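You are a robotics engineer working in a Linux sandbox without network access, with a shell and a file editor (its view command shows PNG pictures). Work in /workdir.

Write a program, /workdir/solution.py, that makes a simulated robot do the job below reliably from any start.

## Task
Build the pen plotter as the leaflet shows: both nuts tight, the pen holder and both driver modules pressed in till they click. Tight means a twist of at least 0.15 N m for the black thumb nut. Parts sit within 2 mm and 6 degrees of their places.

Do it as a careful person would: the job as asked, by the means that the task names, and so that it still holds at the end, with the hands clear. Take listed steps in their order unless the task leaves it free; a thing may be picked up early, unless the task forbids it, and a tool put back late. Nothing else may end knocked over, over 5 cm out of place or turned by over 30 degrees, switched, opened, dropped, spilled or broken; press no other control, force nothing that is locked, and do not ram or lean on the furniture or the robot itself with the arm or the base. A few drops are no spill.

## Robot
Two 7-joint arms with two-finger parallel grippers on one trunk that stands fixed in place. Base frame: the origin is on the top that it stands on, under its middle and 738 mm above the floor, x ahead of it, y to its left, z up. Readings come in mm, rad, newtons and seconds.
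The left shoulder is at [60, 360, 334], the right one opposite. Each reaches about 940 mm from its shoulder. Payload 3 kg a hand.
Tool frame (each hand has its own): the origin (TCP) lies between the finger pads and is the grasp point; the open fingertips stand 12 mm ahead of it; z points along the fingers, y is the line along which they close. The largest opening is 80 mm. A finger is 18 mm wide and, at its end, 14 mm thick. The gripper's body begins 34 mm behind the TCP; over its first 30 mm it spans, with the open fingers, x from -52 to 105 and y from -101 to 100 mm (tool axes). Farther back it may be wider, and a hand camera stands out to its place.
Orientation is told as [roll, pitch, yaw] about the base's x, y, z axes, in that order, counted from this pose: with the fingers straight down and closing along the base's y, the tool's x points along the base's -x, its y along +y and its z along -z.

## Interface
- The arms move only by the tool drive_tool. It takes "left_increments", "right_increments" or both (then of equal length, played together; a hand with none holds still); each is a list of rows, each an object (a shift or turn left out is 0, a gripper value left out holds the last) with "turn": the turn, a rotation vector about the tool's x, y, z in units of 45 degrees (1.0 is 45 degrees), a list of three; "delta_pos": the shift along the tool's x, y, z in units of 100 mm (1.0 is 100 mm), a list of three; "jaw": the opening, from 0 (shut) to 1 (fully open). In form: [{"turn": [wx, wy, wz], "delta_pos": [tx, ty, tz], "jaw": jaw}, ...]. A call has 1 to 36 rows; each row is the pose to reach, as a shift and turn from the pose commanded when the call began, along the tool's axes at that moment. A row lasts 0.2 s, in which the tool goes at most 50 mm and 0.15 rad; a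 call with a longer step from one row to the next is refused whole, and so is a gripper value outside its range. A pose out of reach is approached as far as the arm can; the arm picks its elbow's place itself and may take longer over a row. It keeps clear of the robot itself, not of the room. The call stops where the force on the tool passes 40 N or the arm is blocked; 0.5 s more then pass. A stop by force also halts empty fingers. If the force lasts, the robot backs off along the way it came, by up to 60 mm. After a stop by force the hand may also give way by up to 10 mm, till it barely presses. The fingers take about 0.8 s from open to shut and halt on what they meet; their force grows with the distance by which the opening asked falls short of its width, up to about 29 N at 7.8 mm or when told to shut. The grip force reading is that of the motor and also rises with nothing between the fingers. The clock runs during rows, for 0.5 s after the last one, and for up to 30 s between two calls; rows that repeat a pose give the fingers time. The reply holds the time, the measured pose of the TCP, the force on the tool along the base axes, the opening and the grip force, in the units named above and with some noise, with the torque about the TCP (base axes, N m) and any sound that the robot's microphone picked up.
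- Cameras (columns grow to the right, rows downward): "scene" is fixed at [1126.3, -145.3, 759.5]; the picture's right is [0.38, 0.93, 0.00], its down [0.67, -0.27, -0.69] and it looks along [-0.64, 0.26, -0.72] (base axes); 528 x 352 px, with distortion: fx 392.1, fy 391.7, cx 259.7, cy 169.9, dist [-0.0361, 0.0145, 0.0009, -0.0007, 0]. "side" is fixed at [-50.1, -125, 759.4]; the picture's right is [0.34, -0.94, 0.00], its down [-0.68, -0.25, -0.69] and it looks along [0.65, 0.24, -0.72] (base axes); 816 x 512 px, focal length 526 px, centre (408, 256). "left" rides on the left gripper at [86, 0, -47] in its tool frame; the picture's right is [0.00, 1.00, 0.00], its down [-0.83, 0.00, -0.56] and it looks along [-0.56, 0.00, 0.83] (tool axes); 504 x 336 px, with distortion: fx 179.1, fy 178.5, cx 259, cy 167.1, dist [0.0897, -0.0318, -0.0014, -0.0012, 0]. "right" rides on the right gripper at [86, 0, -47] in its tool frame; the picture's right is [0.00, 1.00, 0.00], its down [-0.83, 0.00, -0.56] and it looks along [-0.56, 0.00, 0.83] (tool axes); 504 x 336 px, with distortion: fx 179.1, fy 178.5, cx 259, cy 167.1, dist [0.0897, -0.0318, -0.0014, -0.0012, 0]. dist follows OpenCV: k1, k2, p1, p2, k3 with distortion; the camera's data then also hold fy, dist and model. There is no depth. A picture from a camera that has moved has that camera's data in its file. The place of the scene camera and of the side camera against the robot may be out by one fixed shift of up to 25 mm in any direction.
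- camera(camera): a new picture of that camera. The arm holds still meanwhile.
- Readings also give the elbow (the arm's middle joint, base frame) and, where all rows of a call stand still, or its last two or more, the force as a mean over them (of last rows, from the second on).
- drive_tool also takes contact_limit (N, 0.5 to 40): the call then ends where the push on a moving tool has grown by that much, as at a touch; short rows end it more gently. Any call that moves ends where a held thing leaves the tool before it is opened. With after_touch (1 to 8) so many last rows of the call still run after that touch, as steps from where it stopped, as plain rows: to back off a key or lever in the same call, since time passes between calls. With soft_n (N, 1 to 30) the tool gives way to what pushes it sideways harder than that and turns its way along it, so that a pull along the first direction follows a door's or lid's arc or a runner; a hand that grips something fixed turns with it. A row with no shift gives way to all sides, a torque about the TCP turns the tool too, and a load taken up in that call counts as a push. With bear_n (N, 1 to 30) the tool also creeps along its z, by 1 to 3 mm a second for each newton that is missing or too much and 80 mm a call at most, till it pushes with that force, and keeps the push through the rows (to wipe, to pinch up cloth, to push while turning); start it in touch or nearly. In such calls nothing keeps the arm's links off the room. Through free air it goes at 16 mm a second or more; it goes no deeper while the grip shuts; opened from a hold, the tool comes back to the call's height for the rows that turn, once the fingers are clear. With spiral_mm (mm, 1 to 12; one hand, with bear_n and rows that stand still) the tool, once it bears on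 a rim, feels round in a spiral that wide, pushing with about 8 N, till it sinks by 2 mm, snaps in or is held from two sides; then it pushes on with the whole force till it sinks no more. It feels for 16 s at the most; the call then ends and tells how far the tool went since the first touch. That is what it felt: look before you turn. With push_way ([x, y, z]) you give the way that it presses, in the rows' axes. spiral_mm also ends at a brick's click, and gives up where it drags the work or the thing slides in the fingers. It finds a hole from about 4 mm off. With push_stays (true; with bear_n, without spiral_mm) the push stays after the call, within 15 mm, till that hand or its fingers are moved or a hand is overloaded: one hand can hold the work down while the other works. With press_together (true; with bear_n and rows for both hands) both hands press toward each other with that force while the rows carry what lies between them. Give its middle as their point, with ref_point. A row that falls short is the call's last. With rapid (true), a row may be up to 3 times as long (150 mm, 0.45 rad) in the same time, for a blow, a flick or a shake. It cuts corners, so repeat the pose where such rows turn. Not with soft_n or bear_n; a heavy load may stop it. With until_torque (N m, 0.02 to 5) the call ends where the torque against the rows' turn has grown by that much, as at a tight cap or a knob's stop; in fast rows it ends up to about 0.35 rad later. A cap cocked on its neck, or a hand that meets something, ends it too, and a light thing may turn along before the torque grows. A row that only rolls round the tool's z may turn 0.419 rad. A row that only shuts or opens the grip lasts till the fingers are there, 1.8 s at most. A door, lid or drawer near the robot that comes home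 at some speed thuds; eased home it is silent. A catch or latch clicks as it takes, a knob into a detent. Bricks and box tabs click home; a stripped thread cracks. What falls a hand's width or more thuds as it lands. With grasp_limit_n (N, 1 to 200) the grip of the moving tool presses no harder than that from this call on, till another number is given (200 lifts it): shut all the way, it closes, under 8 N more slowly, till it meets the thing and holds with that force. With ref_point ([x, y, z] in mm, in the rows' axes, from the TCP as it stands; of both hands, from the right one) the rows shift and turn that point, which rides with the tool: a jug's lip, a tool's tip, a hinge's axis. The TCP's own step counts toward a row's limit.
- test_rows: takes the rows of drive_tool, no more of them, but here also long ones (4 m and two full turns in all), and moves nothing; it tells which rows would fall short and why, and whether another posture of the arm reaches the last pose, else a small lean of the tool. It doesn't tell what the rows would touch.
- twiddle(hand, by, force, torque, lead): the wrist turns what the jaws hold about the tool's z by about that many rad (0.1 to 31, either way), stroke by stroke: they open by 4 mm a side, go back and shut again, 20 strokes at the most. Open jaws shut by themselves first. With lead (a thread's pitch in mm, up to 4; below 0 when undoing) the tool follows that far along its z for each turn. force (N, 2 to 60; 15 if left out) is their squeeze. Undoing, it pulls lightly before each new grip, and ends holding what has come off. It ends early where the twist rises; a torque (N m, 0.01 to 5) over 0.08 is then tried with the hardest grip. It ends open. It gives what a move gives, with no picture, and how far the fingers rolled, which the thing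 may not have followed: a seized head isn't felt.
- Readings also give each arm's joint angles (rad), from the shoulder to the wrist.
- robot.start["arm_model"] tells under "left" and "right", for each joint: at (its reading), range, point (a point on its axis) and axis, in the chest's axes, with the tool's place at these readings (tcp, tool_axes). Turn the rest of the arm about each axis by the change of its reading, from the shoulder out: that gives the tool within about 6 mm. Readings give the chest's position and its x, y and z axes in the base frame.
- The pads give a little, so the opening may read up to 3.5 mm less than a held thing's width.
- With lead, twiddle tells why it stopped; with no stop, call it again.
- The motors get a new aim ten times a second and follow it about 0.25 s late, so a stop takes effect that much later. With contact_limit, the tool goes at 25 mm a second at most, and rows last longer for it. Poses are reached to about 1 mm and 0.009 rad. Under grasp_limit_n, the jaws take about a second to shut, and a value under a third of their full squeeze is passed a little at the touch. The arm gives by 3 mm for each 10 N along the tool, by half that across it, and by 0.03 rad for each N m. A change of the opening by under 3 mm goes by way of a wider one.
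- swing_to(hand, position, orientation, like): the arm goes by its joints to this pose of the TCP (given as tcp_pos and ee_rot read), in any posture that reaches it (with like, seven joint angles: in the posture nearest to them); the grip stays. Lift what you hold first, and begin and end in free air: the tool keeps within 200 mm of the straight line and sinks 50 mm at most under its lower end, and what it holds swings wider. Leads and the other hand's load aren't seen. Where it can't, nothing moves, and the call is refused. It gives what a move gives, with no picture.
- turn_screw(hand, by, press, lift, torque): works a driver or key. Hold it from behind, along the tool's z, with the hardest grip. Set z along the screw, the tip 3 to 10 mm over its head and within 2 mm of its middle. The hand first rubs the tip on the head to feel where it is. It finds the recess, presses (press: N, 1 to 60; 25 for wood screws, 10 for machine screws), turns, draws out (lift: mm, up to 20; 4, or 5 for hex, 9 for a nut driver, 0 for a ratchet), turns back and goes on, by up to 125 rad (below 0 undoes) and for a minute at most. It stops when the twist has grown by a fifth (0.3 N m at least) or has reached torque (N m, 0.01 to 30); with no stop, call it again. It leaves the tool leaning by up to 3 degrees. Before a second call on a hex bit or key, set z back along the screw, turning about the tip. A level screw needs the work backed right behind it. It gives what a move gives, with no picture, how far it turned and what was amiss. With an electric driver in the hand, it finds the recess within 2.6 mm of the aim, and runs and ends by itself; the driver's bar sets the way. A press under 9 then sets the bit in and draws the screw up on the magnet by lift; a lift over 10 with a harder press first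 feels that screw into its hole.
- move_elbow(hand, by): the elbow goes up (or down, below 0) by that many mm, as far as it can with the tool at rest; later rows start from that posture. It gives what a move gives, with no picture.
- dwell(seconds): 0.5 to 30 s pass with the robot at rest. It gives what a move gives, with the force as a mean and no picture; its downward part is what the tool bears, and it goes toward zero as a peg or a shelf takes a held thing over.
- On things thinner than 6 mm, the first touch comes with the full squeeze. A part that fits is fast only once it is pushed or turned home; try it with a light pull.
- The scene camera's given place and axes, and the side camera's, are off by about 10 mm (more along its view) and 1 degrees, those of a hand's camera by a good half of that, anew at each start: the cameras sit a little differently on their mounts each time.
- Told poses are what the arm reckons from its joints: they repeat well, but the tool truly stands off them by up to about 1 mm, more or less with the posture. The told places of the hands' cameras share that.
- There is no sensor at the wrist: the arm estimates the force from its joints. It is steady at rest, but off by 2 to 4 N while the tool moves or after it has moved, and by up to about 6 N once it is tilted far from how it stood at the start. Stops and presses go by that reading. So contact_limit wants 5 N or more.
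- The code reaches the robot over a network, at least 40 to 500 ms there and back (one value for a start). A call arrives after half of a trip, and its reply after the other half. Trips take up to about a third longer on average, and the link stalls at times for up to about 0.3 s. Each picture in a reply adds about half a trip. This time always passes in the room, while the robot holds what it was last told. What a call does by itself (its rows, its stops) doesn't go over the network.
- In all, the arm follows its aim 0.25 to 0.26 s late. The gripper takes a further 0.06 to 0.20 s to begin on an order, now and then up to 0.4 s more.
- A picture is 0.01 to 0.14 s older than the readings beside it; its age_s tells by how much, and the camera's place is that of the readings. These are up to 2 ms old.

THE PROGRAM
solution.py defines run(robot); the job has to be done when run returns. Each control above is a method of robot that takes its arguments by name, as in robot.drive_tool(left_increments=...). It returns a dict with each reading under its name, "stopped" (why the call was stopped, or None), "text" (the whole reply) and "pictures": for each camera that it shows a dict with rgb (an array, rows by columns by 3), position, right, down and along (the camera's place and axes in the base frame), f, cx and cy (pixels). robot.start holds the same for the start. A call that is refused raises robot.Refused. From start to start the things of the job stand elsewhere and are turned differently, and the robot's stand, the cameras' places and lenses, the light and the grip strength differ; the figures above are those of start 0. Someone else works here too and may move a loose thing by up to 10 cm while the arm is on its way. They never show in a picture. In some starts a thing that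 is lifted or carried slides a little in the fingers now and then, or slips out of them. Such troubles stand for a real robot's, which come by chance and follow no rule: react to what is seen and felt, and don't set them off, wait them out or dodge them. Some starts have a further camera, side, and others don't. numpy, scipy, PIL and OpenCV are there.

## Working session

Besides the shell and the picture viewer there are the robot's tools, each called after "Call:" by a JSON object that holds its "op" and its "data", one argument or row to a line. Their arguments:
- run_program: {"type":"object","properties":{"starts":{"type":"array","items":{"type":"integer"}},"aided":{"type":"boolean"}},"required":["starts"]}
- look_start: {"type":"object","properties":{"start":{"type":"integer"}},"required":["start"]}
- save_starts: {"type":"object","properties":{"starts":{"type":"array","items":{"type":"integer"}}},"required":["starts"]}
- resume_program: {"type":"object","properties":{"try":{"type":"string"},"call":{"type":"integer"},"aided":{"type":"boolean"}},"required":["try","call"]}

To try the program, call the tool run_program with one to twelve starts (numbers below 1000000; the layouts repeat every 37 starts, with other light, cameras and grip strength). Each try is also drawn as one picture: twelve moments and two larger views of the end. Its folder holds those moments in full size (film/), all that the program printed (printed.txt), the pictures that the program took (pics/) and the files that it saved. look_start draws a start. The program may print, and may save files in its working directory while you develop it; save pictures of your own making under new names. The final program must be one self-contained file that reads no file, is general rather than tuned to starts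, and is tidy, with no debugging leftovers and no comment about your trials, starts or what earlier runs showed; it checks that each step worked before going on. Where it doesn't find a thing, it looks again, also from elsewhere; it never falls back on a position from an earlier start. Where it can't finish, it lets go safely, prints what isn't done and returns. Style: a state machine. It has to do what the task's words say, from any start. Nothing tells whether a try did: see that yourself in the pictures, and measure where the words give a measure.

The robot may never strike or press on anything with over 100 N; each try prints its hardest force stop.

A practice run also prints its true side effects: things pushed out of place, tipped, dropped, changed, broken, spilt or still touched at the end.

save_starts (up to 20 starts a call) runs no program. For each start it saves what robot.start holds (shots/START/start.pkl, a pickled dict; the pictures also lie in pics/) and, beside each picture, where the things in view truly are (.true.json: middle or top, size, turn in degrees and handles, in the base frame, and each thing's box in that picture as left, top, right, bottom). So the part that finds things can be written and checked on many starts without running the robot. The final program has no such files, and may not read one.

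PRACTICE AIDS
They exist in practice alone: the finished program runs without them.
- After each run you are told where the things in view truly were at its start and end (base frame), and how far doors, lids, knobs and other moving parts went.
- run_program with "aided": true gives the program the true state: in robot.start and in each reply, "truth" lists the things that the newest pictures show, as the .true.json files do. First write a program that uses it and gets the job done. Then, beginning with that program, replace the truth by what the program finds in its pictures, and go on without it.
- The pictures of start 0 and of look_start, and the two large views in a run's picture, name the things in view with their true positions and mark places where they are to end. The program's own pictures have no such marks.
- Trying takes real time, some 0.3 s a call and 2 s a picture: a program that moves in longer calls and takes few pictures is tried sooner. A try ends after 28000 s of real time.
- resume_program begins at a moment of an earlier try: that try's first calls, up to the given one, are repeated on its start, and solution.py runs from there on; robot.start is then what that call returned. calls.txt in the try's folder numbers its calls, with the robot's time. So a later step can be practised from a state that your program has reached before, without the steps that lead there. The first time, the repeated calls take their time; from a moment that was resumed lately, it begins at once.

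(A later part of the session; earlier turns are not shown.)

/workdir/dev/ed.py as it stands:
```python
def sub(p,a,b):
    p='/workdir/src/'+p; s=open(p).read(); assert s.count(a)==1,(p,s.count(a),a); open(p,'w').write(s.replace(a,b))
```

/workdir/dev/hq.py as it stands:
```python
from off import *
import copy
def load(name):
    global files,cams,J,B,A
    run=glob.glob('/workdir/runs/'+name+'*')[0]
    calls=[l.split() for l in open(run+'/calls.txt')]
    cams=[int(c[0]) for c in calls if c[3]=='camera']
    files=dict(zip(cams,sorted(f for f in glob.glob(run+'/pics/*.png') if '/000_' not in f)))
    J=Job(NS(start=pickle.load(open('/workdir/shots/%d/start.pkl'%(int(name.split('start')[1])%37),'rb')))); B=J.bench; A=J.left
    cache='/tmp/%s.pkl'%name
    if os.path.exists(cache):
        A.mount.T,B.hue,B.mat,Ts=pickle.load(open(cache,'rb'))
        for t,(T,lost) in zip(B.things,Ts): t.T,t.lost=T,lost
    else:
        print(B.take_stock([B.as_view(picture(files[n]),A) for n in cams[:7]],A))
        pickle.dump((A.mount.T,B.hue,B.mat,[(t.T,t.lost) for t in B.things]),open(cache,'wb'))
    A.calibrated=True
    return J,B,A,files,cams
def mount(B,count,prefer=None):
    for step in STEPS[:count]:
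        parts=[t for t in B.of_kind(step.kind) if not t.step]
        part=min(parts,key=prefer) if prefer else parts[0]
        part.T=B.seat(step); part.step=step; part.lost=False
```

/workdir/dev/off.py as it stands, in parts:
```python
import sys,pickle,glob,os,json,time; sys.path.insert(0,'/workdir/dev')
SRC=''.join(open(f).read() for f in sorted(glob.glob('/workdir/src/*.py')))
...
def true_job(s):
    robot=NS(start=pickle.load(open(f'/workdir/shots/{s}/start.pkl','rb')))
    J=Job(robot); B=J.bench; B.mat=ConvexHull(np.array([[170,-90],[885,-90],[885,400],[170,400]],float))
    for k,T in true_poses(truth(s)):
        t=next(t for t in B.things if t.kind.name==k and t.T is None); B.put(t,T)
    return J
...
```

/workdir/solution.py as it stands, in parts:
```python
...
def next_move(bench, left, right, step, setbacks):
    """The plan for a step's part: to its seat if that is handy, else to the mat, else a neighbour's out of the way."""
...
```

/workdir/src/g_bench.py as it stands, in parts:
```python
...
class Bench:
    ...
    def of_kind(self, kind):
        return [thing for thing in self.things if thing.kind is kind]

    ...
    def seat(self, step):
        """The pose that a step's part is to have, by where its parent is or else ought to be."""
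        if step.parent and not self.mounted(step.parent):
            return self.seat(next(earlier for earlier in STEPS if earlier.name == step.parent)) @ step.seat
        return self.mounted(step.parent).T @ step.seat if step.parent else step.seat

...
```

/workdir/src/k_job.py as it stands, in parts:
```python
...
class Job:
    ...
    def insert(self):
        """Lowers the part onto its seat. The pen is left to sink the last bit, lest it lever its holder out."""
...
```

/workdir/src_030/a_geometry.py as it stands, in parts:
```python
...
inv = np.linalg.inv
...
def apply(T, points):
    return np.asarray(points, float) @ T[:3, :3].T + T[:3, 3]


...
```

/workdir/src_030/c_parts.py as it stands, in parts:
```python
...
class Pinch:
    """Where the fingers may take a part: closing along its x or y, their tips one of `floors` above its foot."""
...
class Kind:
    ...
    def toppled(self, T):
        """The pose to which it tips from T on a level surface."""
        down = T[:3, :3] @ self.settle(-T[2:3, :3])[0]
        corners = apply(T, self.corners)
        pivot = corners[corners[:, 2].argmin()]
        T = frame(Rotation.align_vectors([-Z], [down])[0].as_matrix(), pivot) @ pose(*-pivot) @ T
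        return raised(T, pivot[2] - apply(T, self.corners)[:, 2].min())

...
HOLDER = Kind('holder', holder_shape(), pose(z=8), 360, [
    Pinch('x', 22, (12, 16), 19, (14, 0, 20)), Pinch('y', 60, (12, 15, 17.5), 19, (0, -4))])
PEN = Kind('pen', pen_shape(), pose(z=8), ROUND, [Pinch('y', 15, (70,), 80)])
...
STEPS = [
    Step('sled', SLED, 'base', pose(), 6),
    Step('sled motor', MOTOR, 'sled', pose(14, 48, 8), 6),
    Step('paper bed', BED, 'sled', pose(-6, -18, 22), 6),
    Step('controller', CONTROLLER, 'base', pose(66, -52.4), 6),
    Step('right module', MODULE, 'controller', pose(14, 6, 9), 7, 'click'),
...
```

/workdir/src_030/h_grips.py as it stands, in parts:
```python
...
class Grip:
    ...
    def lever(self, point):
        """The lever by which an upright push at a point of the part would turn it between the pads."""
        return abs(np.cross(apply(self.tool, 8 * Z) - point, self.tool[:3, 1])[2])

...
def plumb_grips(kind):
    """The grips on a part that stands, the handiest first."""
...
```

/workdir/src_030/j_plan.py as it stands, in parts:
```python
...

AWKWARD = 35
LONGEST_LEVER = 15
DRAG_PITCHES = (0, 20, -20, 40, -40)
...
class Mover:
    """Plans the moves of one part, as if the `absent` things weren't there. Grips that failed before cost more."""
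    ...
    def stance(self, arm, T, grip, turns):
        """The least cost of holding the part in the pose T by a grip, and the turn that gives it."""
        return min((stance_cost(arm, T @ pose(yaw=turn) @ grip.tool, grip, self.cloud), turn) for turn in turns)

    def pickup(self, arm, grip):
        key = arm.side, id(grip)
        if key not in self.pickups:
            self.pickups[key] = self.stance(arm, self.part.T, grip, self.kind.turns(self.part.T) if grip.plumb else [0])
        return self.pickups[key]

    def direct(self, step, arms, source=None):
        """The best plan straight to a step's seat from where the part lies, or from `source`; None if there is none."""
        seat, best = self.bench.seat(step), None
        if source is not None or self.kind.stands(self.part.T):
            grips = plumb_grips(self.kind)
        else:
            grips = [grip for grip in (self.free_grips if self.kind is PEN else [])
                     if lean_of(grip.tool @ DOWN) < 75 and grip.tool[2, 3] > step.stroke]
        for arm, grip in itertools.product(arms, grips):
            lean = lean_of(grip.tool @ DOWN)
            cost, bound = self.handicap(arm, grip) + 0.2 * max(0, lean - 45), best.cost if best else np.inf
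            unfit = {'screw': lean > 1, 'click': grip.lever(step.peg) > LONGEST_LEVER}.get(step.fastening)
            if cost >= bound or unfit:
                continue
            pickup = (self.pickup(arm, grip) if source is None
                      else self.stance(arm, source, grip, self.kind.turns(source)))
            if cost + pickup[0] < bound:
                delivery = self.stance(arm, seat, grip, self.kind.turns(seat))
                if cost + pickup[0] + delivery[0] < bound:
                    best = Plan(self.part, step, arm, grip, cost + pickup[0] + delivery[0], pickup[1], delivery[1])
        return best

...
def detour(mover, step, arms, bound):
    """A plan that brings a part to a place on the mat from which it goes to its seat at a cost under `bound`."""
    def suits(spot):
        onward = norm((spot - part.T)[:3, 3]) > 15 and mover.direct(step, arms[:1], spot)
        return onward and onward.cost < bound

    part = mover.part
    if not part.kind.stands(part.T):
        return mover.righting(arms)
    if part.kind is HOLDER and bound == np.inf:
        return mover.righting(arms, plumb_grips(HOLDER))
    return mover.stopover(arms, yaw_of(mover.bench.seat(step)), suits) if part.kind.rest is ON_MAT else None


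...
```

Call:
{"op": "run_program", "data": {
  "starts": [111,113,115,118,119,122,133,138]
}}

```text
start 111: the program ran to its end; ended at 979 s after 360 calls; force stops 0; side effects: none; picture: runs/031_start111/film.png
truly, at the start (base frame, mm): plotter base middle [554.0, 218.0, 51.0], turned 2.0 degrees; bed sled middle [357.0, 238.0, 16.0], turned -11.0 degrees; paper bed middle [385.0, 28.0, 7.0], turned 5.0 degrees; plotter gantry middle [553.0, 13.0, 12.0], turned -1.0 degrees; sled motor middle [304.0, 60.0, 11.0], turned 18.0 degrees; spacer tube middle [320.0, 139.0, 34.0], turned 12.0 degrees; sled motor middle [231.0, 35.0, 11.0], turned -16.0 degrees; spacer tube middle [267.0, 217.0, 34.0], turned -31.0 degrees; controller board middle [579.0, 74.0, 10.0], turned 6.0 degrees; plotter pen middle [772.0, 300.0, 56.0], turned 4.0 degrees; black thumb nut middle [779.0, 43.0, 10.0], turned 22.0 degrees; black thumb nut middle [859.0, 98.0, 10.0], turned -8.0 degrees; driver module middle [727.0, 205.0, 22.0], turned 4.0 degrees; driver module middle [775.0, 208.0, 22.0], turned 4.0 degrees; pen holder middle [720.0, 299.0, 20.0], turned 4.0 degrees; pen plotter leaflet middle [526.0, 487.0, 135.0], turned -1.0 degrees
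truly, at the end (base frame, mm): plotter base middle [554.0, 219.0, 51.0], turned 2.0 degrees; bed sled middle [554.0, 219.0, 32.0], turned 2.0 degrees; paper bed middle [549.0, 201.0, 45.0], turned 2.0 degrees; plotter gantry middle [554.0, 248.0, 92.0], turned 2.0 degrees; sled motor middle [574.0, 254.0, 101.0], turned -88.0 degrees; spacer tube middle [465.0, 245.0, 50.0], turned 27.0 degrees; sled motor middle [568.0, 243.0, 35.0], turned 2.0 degrees; spacer tube middle [641.0, 252.0, 50.0], turned -17.0 degrees; controller board middle [623.0, 170.0, 26.0], turned 2.0 degrees; plotter pen middle [550.0, 200.0, 100.0], turned 3.0 degrees; black thumb nut middle [465.0, 245.0, 99.0], turned -11.0 degrees; black thumb nut middle [641.0, 252.0, 99.0], turned 115.0 degrees; driver module middle [609.0, 175.0, 38.0], turned 2.0 degrees; driver module middle [637.0, 176.0, 38.0], turned -178.0 degrees; pen holder middle [549.0, 218.0, 104.0], turned 3.0 degrees; plotter parts rack middle [746.0, 269.0, 22.0], turned 4.0 degrees
the sled is in place
the sled motor is in place
the paper bed is in place
the controller is in place
the right module is in place
the left module is in place
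the left spacer is in place
the right spacer is in place
the gantry is in place
the left nut is in place
the right nut is in place
the gantry motor is in place
the pen holder is in place
the pen is in place
the plotter is built

start 113: the program ran to its end; ended at 1155 s after 404 calls; force stops 0; side effects: none; picture: runs/031_start113/film.png
truly, at the start (base frame, mm): plotter base middle [536.0, 171.0, 51.0], turned -10.0 degrees; bed sled middle [326.0, 177.0, 16.0], turned 1.0 degrees; paper bed middle [346.0, 21.0, 7.0], turned 9.0 degrees; plotter gantry middle [510.0, -28.0, 12.0], turned 2.0 degrees; sled motor middle [277.0, -15.0, 11.0], turned 7.0 degrees; spacer tube middle [389.0, 172.0, 34.0], turned -12.0 degrees; sled motor middle [216.0, -46.0, 11.0], turned -5.0 degrees; spacer tube middle [219.0, 186.0, 34.0], turned 34.0 degrees; controller board middle [741.0, 79.0, 10.0], turned -31.0 degrees; plotter pen middle [803.0, 253.0, 56.0], turned 5.0 degrees; black thumb nut middle [702.0, -59.0, 10.0], turned -16.0 degrees; black thumb nut middle [904.0, 130.0, 8.0], turned 0.0 degrees; driver module middle [759.0, 157.0, 22.0], turned 5.0 degrees; driver module middle [807.0, 161.0, 22.0], turned 5.0 degrees; pen holder middle [751.0, 250.0, 20.0], turned 5.0 degrees; pen plotter leaflet middle [447.0, 427.0, 135.0], turned 5.0 degrees
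truly, at the end (base frame, mm): plotter base middle [536.0, 171.0, 51.0], turned -10.0 degrees; bed sled middle [536.0, 171.0, 32.0], turned -10.0 degrees; paper bed middle [527.0, 155.0, 45.0], turned -10.0 degrees; plotter gantry middle [541.0, 201.0, 92.0], turned -10.0 degrees; sled motor middle [563.0, 202.0, 101.0], turned -100.0 degrees; spacer tube middle [454.0, 216.0, 50.0], turned -12.0 degrees; sled motor middle [554.0, 191.0, 35.0], turned -10.0 degrees; spacer tube middle [627.0, 185.0, 50.0], turned 42.0 degrees; controller board middle [592.0, 109.0, 26.0], turned -10.0 degrees; plotter pen middle [527.0, 155.0, 99.0], turned 5.0 degrees; black thumb nut middle [454.0, 216.0, 99.0], turned -32.0 degrees; black thumb nut middle [627.0, 186.0, 99.0], turned 171.0 degrees; driver module middle [579.0, 117.0, 38.0], turned -10.0 degrees; driver module middle [607.0, 112.0, 38.0], turned 170.0 degrees; pen holder middle [530.0, 172.0, 103.0], turned -10.0 degrees; pen plotter leaflet middle [447.0, 427.0, 135.0], turned 5.0 degrees
the sled is in place
the sled motor is in place
the paper bed is in place
the controller is in place
the right module is in place
the left module is in place
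the left spacer is in place
insert: the spacer has left the fingers
searching for the spacer
the gantry is in place
searching for the nut
the left nut is in place
the right nut is in place
the gantry motor is in place
the pen holder is in place
the pen is in place
the plotter is built

start 115: the program ran to its end; ended at 1152 s after 417 calls; force stops 0; side effects: none; picture: runs/031_start115/film.png
truly, at the start (base frame, mm): plotter base middle [529.0, 115.0, 51.0], turned 1.0 degrees; bed sled middle [358.0, 158.0, 16.0], turned -12.0 degrees; paper bed middle [368.0, -35.0, 7.0], turned 18.0 degrees; plotter gantry middle [588.0, -52.0, 12.0], turned -5.0 degrees; sled motor middle [265.0, 55.0, 11.0], turned -5.0 degrees; spacer tube middle [225.0, 126.0, 34.0], turned -21.0 degrees; sled motor middle [206.0, 42.0, 11.0], turned 23.0 degrees; spacer tube middle [349.0, 257.0, 34.0], turned -10.0 degrees; controller board middle [716.0, 29.0, 10.0], turned -9.0 degrees; plotter pen middle [783.0, 192.0, 56.0], turned -7.0 degrees; black thumb nut middle [858.0, 149.0, 10.0], turned 0.0 degrees; black thumb nut middle [844.0, 55.0, 10.0], turned -3.0 degrees; driver module middle [720.0, 107.0, 22.0], turned -7.0 degrees; driver module middle [768.0, 101.0, 22.0], turned -7.0 degrees; pen holder middle [732.0, 201.0, 20.0], turned -7.0 degrees; pen plotter leaflet middle [619.0, 423.0, 135.0], turned 15.0 degrees
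truly, at the end (base frame, mm): plotter base middle [524.0, 115.0, 51.0], turned 0.0 degrees; bed sled middle [525.0, 115.0, 32.0], turned 0.0 degrees; paper bed middle [519.0, 96.0, 45.0], turned 0.0 degrees; plotter gantry middle [525.0, 145.0, 92.0], turned -1.0 degrees; sled motor middle [539.0, 137.0, 35.0], turned 0.0 degrees; spacer tube middle [613.0, 144.0, 50.0], turned -7.0 degrees; sled motor middle [546.0, 149.0, 101.0], turned -90.0 degrees; spacer tube middle [437.0, 145.0, 50.0], turned 33.0 degrees; controller board middle [590.0, 62.0, 26.0], turned 0.0 degrees; plotter pen middle [519.0, 96.0, 100.0], turned -8.0 degrees; black thumb nut middle [613.0, 144.0, 99.0], turned 138.0 degrees; black thumb nut middle [437.0, 145.0, 99.0], turned 120.0 degrees; driver module middle [576.0, 68.0, 38.0], turned 0.0 degrees; driver module middle [604.0, 68.0, 38.0], turned 180.0 degrees; pen holder middle [519.0, 114.0, 104.0], turned -1.0 degrees; plotter parts rack middle [752.0, 166.0, 22.0], turned -7.0 degrees
searching for the motor
the sled is in place
the sled motor is in place
the paper bed is in place
the controller is in place
the right module is in place
the left module is in place
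the left spacer is in place
the right spacer is in place
the gantry is in place
the left nut is in place
the right nut is in place
the gantry motor is in place
the pen holder is in place
the pen is in place
the plotter is built

start 118: the program ran to its end; ended at 994 s after 372 calls; force stops 0; side effects: none; picture: runs/031_start118/film.png
truly, at the start (base frame, mm): plotter base middle [549.0, 170.0, 51.0], turned 11.0 degrees; bed sled middle [335.0, 191.0, 16.0], turned 17.0 degrees; paper bed middle [356.0, -32.0, 7.0], turned -26.0 degrees; plotter gantry middle [535.0, 16.0, 12.0], turned -8.0 degrees; sled motor middle [269.0, -4.0, 11.0], turned 7.0 degrees; spacer tube middle [244.0, 132.0, 34.0], turned 11.0 degrees; sled motor middle [189.0, 129.0, 11.0], turned -4.0 degrees; spacer tube middle [250.0, 212.0, 34.0], turned -13.0 degrees; controller board middle [703.0, 10.0, 10.0], turned 39.0 degrees; plotter pen middle [797.0, 238.0, 56.0], turned 5.0 degrees; black thumb nut middle [769.0, -14.0, 10.0], turned -4.0 degrees; black thumb nut middle [830.0, 81.0, 10.0], turned 30.0 degrees; driver module middle [753.0, 142.0, 22.0], turned 5.0 degrees; driver module middle [801.0, 146.0, 22.0], turned 5.0 degrees; pen holder middle [745.0, 235.0, 20.0], turned 5.0 degrees; pen plotter leaflet middle [476.0, 421.0, 135.0], turned -8.0 degrees
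truly, at the end (base frame, mm): plotter base middle [548.0, 171.0, 51.0], turned 11.0 degrees; bed sled middle [548.0, 171.0, 32.0], turned 11.0 degrees; paper bed middle [546.0, 152.0, 45.0], turned 11.0 degrees; plotter gantry middle [542.0, 201.0, 92.0], turned 11.0 degrees; sled motor middle [557.0, 196.0, 35.0], turned 11.0 degrees; spacer tube middle [456.0, 183.0, 50.0], turned 27.0 degrees; sled motor middle [562.0, 209.0, 101.0], turned -79.0 degrees; spacer tube middle [629.0, 217.0, 50.0], turned 2.0 degrees; controller board middle [623.0, 132.0, 26.0], turned 10.0 degrees; plotter pen middle [546.0, 153.0, 100.0], turned 4.0 degrees; black thumb nut middle [629.0, 217.0, 99.0], turned -59.0 degrees; black thumb nut middle [456.0, 183.0, 99.0], turned 11.0 degrees; driver module middle [608.0, 135.0, 38.0], turned 11.0 degrees; driver module middle [636.0, 140.0, 38.0], turned -169.0 degrees; pen holder middle [543.0, 170.0, 104.0], turned 11.0 degrees; pen plotter leaflet middle [476.0, 421.0, 135.0], turned -8.0 degrees
the sled is in place
the sled motor is in place
the paper bed is in place
the controller is in place
the right module is in place
the left module is in place
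the left spacer is in place
the right spacer is in place
the gantry is in place
the left nut is in place
the right nut is in place
the gantry motor is in place
the pen holder is in place
the pen is in place
the plotter is built

start 119: the program ran to its end; ended at 1069 s after 360 calls; force stops 0; side effects: none; picture: runs/031_start119/film.png
truly, at the start (base frame, mm): plotter base middle [551.0, 176.0, 51.0], turned 4.0 degrees; bed sled middle [383.0, 180.0, 16.0], turned -5.0 degrees; paper bed middle [365.0, 14.0, 7.0], turned 9.0 degrees; plotter gantry middle [517.0, -16.0, 12.0], turned 11.0 degrees; sled motor middle [286.0, 53.0, 11.0], turned -22.0 degrees; spacer tube middle [295.0, 270.0, 34.0], turned 29.0 degrees; sled motor middle [216.0, 92.0, 11.0], turned -31.0 degrees; spacer tube middle [289.0, 171.0, 34.0], turned -33.0 degrees; controller board middle [671.0, 17.0, 10.0], turned 17.0 degrees; plotter pen middle [766.0, 177.0, 56.0], turned 1.0 degrees; black thumb nut middle [758.0, 1.0, 10.0], turned 28.0 degrees; black thumb nut middle [824.0, 57.0, 10.0], turned -11.0 degrees; driver module middle [715.0, 84.0, 22.0], turned 1.0 degrees; driver module middle [763.0, 85.0, 22.0], turned 1.0 degrees; pen holder middle [714.0, 178.0, 20.0], turned 1.0 degrees; pen plotter leaflet middle [551.0, 416.0, 135.0], turned -6.0 degrees
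truly, at the end (base frame, mm): plotter base middle [550.0, 175.0, 51.0], turned 4.0 degrees; bed sled middle [551.0, 175.0, 32.0], turned 4.0 degrees; paper bed middle [546.0, 157.0, 45.0], turned 4.0 degrees; plotter gantry middle [549.0, 205.0, 92.0], turned 4.0 degrees; sled motor middle [564.0, 199.0, 35.0], turned 5.0 degrees; spacer tube middle [636.0, 211.0, 50.0], turned 29.0 degrees; sled motor middle [570.0, 211.0, 101.0], turned -86.0 degrees; spacer tube middle [461.0, 199.0, 50.0], turned -18.0 degrees; controller board middle [620.0, 128.0, 26.0], turned 4.0 degrees; plotter pen middle [766.0, 177.0, 56.0], turned 1.0 degrees; black thumb nut middle [636.0, 211.0, 99.0], turned 37.0 degrees; black thumb nut middle [461.0, 199.0, 99.0], turned 161.0 degrees; driver module middle [606.0, 133.0, 38.0], turned 4.0 degrees; driver module middle [634.0, 135.0, 38.0], turned -176.0 degrees; pen holder middle [714.0, 178.0, 20.0], turned 1.0 degrees; plotter parts rack middle [738.0, 146.0, 22.0], turned 1.0 degrees
the sled is in place
the sled motor is in place
the paper bed is in place
the controller is in place
the right module is in place
the left module is in place
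the left spacer is in place
the right spacer is in place
the gantry is in place
searching for the nut
the left nut is in place
carry: the nut has left the fingers
searching for the nut
the right nut is in place
the gantry motor is in place
cannot get on with the pen holder
not done: pen holder, pen

start 122: the program ran to its end; ended at 3319 s after 1101 calls; force stops 0; side effects: none; picture: runs/031_start122/film.png
truly, at the start (base frame, mm): plotter base middle [546.0, 179.0, 51.0], turned -12.0 degrees; bed sled middle [339.0, 189.0, 16.0], turned 8.0 degrees; paper bed middle [359.0, 46.0, 7.0], turned 20.0 degrees; plotter gantry middle [510.0, -46.0, 12.0], turned 2.0 degrees; sled motor middle [284.0, 23.0, 11.0], turned 21.0 degrees; spacer tube middle [244.0, 131.0, 34.0], turned -25.0 degrees; sled motor middle [341.0, -47.0, 11.0], turned 18.0 degrees; spacer tube middle [242.0, 212.0, 34.0], turned 6.0 degrees; controller board middle [702.0, 15.0, 10.0], turned 10.0 degrees; plotter pen middle [795.0, 258.0, 56.0], turned -3.0 degrees; black thumb nut middle [779.0, 2.0, 10.0], turned -1.0 degrees; black thumb nut middle [829.0, 106.0, 10.0], turned -28.0 degrees; driver module middle [738.0, 169.0, 22.0], turned -3.0 degrees; driver module middle [786.0, 167.0, 22.0], turned -3.0 degrees; pen holder middle [743.0, 263.0, 20.0], turned -3.0 degrees; pen plotter leaflet middle [461.0, 441.0, 135.0], turned -12.0 degrees
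truly, at the end (base frame, mm): plotter base middle [548.0, 180.0, 51.0], turned -13.0 degrees; bed sled middle [549.0, 181.0, 32.0], turned -13.0 degrees; paper bed middle [539.0, 164.0, 45.0], turned -13.0 degrees; plotter gantry middle [510.0, -46.0, 12.0], turned 2.0 degrees; sled motor middle [284.0, 23.0, 11.0], turned 21.0 degrees; spacer tube middle [470.0, 229.0, 50.0], turned -4.0 degrees; sled motor middle [568.0, 200.0, 35.0], turned -12.0 degrees; spacer tube middle [320.0, 180.0, 34.0], turned -87.0 degrees; controller board middle [601.0, 115.0, 26.0], turned -13.0 degrees; plotter pen middle [795.0, 258.0, 56.0], turned -3.0 degrees; black thumb nut middle [779.0, 2.0, 10.0], turned -1.0 degrees; black thumb nut middle [829.0, 106.0, 10.0], turned -28.0 degrees; driver module middle [589.0, 124.0, 37.0], turned 167.0 degrees; driver module middle [617.0, 117.0, 37.0], turned -13.0 degrees; pen holder middle [743.0, 263.0, 20.0], turned -3.0 degrees; pen plotter leaflet middle [461.0, 441.0, 135.0], turned -12.0 degrees
the sled is in place
the sled motor is in place
the paper bed is in place
the controller is in place
the right module is in place
the left module is in place
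insert: the spacer has left the fingers
searching for the spacer
lift: the spacer does not come free
searching for the spacer
searching for the spacer
searching for the spacer
searching for the spacer
searching for the spacer
searching for the spacer
searching for the spacer
searching for the spacer
searching for the spacer
searching for the spacer
searching for the spacer
searching for the spacer
searching for the spacer
searching for the spacer
searching for the spacer
searching for the spacer
searching for the spacer
carry: the spacer has left the fingers
searching for the spacer
searching for the spacer
searching for the spacer
searching for the spacer
searching for the spacer
searching for the spacer
searching for the spacer
searching for the spacer
searching for the spacer
cannot get on with the left spacer
not done: left spacer, right spacer, gantry, left nut, right nut, gantry motor, pen holder, pen

start 133: the program ran to its end; ended at 904 s after 329 calls; force stops 0; side effects: none; picture: runs/031_start133/film.png
truly, at the start (base frame, mm): plotter base middle [518.0, 145.0, 51.0], turned 2.0 degrees; bed sled middle [339.0, 225.0, 16.0], turned -16.0 degrees; paper bed middle [340.0, 89.0, 7.0], turned 17.0 degrees; plotter gantry middle [533.0, -34.0, 12.0], turned -2.0 degrees; sled motor middle [334.0, -14.0, 11.0], turned 18.0 degrees; spacer tube middle [264.0, 114.0, 34.0], turned -12.0 degrees; sled motor middle [201.0, -20.0, 11.0], turned -14.0 degrees; spacer tube middle [262.0, 284.0, 34.0], turned -22.0 degrees; controller board middle [717.0, -39.0, 10.0], turned 24.0 degrees; plotter pen middle [746.0, 200.0, 56.0], turned 20.0 degrees; black thumb nut middle [843.0, 108.0, 10.0], turned 18.0 degrees; black thumb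 nut middle [788.0, -23.0, 10.0], turned 3.0 degrees; driver module middle [727.0, 96.0, 22.0], turned 20.0 degrees; driver module middle [773.0, 112.0, 22.0], turned 20.0 degrees; pen holder middle [696.0, 184.0, 20.0], turned 20.0 degrees; pen plotter leaflet middle [614.0, 392.0, 135.0], turned 2.0 degrees
truly, at the end (base frame, mm): plotter base middle [518.0, 145.0, 51.0], turned 2.0 degrees; bed sled middle [518.0, 146.0, 32.0], turned 2.0 degrees; paper bed middle [513.0, 127.0, 45.0], turned 2.0 degrees; plotter gantry middle [517.0, 176.0, 92.0], turned 2.0 degrees; sled motor middle [531.0, 169.0, 35.0], turned 2.0 degrees; spacer tube middle [429.0, 171.0, 50.0], turned 3.0 degrees; sled motor middle [537.0, 181.0, 101.0], turned -87.0 degrees; spacer tube middle [604.0, 179.0, 50.0], turned 23.0 degrees; controller board middle [586.0, 96.0, 26.0], turned 2.0 degrees; plotter pen middle [746.0, 200.0, 56.0], turned 20.0 degrees; black thumb nut middle [428.0, 171.0, 99.0], turned 118.0 degrees; black thumb nut middle [604.0, 179.0, 99.0], turned 128.0 degrees; driver module middle [572.0, 102.0, 38.0], turned 2.0 degrees; driver module middle [600.0, 103.0, 38.0], turned 2.0 degrees; pen holder middle [696.0, 184.0, 20.0], turned 20.0 degrees; plotter parts rack middle [729.0, 162.0, 22.0], turned 20.0 degrees
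the sled is in place
the sled motor is in place
the paper bed is in place
the controller is in place
the right module is in place
the left module is in place
the left spacer is in place
the right spacer is in place
the gantry is in place
the left nut is in place
the right nut is in place
the gantry motor is in place
cannot get on with the pen holder
not done: pen holder, pen

start 138: the program ran to its end; ended at 1274 s after 379 calls; force stops 0; side effects: none; picture: runs/031_start138/film.png
truly, at the start (base frame, mm): plotter base middle [531.0, 175.0, 51.0], turned 1.0 degrees; bed sled middle [327.0, 178.0, 16.0], turned 3.0 degrees; paper bed middle [347.0, 52.0, 7.0], turned -6.0 degrees; plotter gantry middle [510.0, -16.0, 12.0], turned 1.0 degrees; sled motor middle [272.0, -4.0, 11.0], turned 8.0 degrees; spacer tube middle [254.0, 127.0, 34.0], turned -23.0 degrees; sled motor middle [214.0, 6.0, 11.0], turned 27.0 degrees; spacer tube middle [264.0, 302.0, 34.0], turned -6.0 degrees; controller board middle [705.0, -17.0, 10.0], turned 21.0 degrees; plotter pen middle [759.0, 182.0, 56.0], turned 1.0 degrees; black thumb nut middle [715.0, 41.0, 10.0], turned -4.0 degrees; black thumb nut middle [872.0, -31.0, 10.0], turned -27.0 degrees; driver module middle [708.0, 90.0, 22.0], turned 1.0 degrees; driver module middle [756.0, 91.0, 22.0], turned 1.0 degrees; pen holder middle [707.0, 184.0, 20.0], turned 1.0 degrees; pen plotter leaflet middle [511.0, 385.0, 135.0], turned 3.0 degrees
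truly, at the end (base frame, mm): plotter base middle [529.0, 175.0, 51.0], turned 1.0 degrees; bed sled middle [530.0, 175.0, 32.0], turned 1.0 degrees; paper bed middle [524.0, 157.0, 45.0], turned 1.0 degrees; plotter gantry middle [529.0, 205.0, 92.0], turned 1.0 degrees; sled motor middle [272.0, -4.0, 11.0], turned 8.0 degrees; spacer tube middle [440.0, 203.0, 50.0], turned -7.0 degrees; sled motor middle [544.0, 198.0, 35.0], turned 1.0 degrees; spacer tube middle [617.0, 206.0, 50.0], turned -3.0 degrees; controller board middle [597.0, 124.0, 26.0], turned 1.0 degrees; plotter pen middle [759.0, 183.0, 56.0], turned 1.0 degrees; black thumb nut middle [441.0, 204.0, 99.0], turned 19.0 degrees; black thumb nut middle [663.0, -1.0, 10.0], turned 138.0 degrees; driver module middle [583.0, 130.0, 38.0], turned 1.0 degrees; driver module middle [611.0, 130.0, 38.0], turned -179.0 degrees; pen holder middle [707.0, 184.0, 20.0], turned 1.0 degrees; plotter parts rack middle [731.0, 152.0, 22.0], turned 1.0 degrees
searching for the pen
searching for the motor
the sled is in place
the sled motor is in place
the paper bed is in place
the controller is in place
the right module is in place
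the left module is in place
approach: the left hand finds no clear way
the left spacer is in place
searching for the spacer
the right spacer is in place
the gantry is in place
the left nut is in place
approach: the right hand did not arrive
approach: the right hand did not arrive
approach: the right hand did not arrive
approach: the right hand did not arrive
approach: the right hand did not arrive
approach: the right hand did not arrive
approach: the right hand did not arrive
approach: the right hand did not arrive
approach: the right hand did not arrive
approach: the right hand did not arrive
approach: the right hand did not arrive
approach: the right hand did not arrive
approach: the right hand did not arrive
approach: the right hand did not arrive
approach: the right hand did not arrive
cannot get on with the right nut
finish: the right hand did not arrive
finish: the right hand did not arrive
finish: the right hand did not arrive
finish: the right hand did not arrive
not done: right nut, gantry motor, pen holder, pen
```

```bash
cd /workdir; cp -r src src_031; python3 - <<'EOF'
import sys; sys.path.insert(0,'/workdir/dev')
from ed import sub
sub('j_plan.py','''            unfit = {'screw': lean > 1, 'click': grip.lever(step.peg) > LONGEST_LEVER}.get(step.fastening)
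            if cost >= bound or unfit:
''','''            cost += LAST_RESORT * (step.fastening == 'click' and grip.lever(step.peg) > LONGEST_LEVER)
            if cost >= bound or step.fastening == 'screw' and lean > 1:
''')
sub('j_plan.py','AWKWARD = 35\n','AWKWARD, LAST_RESORT = 35, 100\n')
sub('j_plan.py','part.kind is HOLDER and bound == np.inf','part.kind is HOLDER and bound > LAST_RESORT')
EOF
cd dev; export OMP_NUM_THREADS=1 OPENBLAS_NUM_THREADS=1; cat > q7.py <<'EOF'
from hq import *
for name in sys.argv[1:]:
    J,B,A,files,cams=load(name); mount(B,12); h=B.of_kind(HOLDER)[0]; step=STEPS[12]; pen=B.of_kind(PEN)[0]
    print(name,'pen in holder frame',apply(inv(h.T),pen.T[:3,3]),flush=True)
    m=Mover(B,h,[]); print(' pickups',sum(m.pickup(A,g)[0]<np.inf for g in plumb_grips(HOLDER)),flush=True)
    p=m.direct(step,[A]); print(' direct',p and p.cost,flush=True)
    if not p:
        for shifts in ((-5,),(-10,)):
            old=HOLDER.pinches; HOLDER.pinches=[Pinch('x',22,(12,16),19,shifts)]; gs=plumb_grips.__wrapped__(HOLDER); HOLDER.pinches=old
            m=Mover(B,h,[]); print('  shift',shifts,[(round(g.cost),round(m.pickup(A,g)[0]),round(m.stance(A,B.seat(step),g,[0])[0],0)) for g in gs if m.pickup(A,g)[0]<np.inf],flush=True)
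EOF
timeout 75 python3 q7.py 031_start133 031_start119
```

```text
0.9074307304785895
031_start133 pen in holder frame [52.68 -2.25 -0.  ]
 pickups 0
 direct None
  shift (-5,) [(24, 7, np.float64(1.0)), (27, 1, np.float64(1.0))]
  shift (-10,) [(17, 2, np.float64(1.0)), (24, 1, np.float64(1.0)), (27, 1, np.float64(1.0))]
0.9149478563151796
031_start119 pen in holder frame [52.36 -2.22 -0.  ]
 pickups 0
 direct None
  shift (-5,) [(24, 8, np.float64(1.0)), (27, 2, np.float64(1.0))]
  shift (-10,) [(17, 3, np.float64(1.0)), (24, 1, np.float64(1.0)), (27, 1, np.float64(1.0))]
```

```bash
cd /workdir; sed -i "s/Pinch('x', 22, (12, 16), 19, (14, 0, 20))/Pinch('x', 22, (12, 16), 19, (14, 0, 20, -10))/" src/c_parts.py; ./final.sh /workdir/solution.py; python3 dev/lint.py solution.py | grep -v self; diff final_031.py solution.py; cd dev; export OMP_NUM_THREADS=1 OPENBLAS_NUM_THREADS=1; cat > q8.py <<'EOF'
from hq import *
step=STEPS[12]
for name in ('031_start133','031_start119','030_start101'):
    J,B,A,files,cams=load(name); mount(B,12)
    for n in range(2):
        p=next_move(B,J.left,J.right,step,[]); print(name,p and (p.step.name,p.arm.side,round(p.cost),round(p.grip.lever(step.peg))),flush=True)
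        if not p or p.step is step: break
        p.part.T=p.part.kind.toppled(p.step.seat)
J=true_job(0); mount(J.bench,12); p=next_move(J.bench,J.left,J.right,step,[]); print('usual',p.step.name,round(p.cost),round(p.grip.lever(step.peg)))
EOF
timeout 50 python3 q8.py; cd ..; python3 -c "import solution; print('imports')"
```

```text
undefined []
471c471
<     Pinch('x', 22, (12, 16), 19, (14, 0, 20)), Pinch('y', 60, (12, 15, 17.5), 19, (0, -4))])
---
>     Pinch('x', 22, (12, 16), 19, (14, 0, 20, -10)), Pinch('y', 60, (12, 15, 17.5), 19, (0, -4))])
1869c1869
< AWKWARD = 35
---
> AWKWARD, LAST_RESORT = 35, 100
1930,1931c1930,1931
<             unfit = {'screw': lean > 1, 'click': grip.lever(step.peg) > LONGEST_LEVER}.get(step.fastening)
<             if cost >= bound or unfit:
---
>             cost += LAST_RESORT * (step.fastening == 'click' and grip.lever(step.peg) > LONGEST_LEVER)
>             if cost >= bound or step.fastening == 'screw' and lean > 1:
2094c2094
<     if part.kind is HOLDER and bound == np.inf:
---
>     if part.kind is HOLDER and bound > LAST_RESORT:
031_start133 ('landing', 'left', 7, 35)
031_start133 ('pen holder', 'left', 2, 9)
031_start119 ('landing', 'left', 7, 35)
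031_start119 ('pen holder', 'left', 2, 9)
030_start101 ('landing', 'left', 6, 37)
030_start101 ('pen holder', 'left', 2, 9)
usual pen holder 15 9
imports
```

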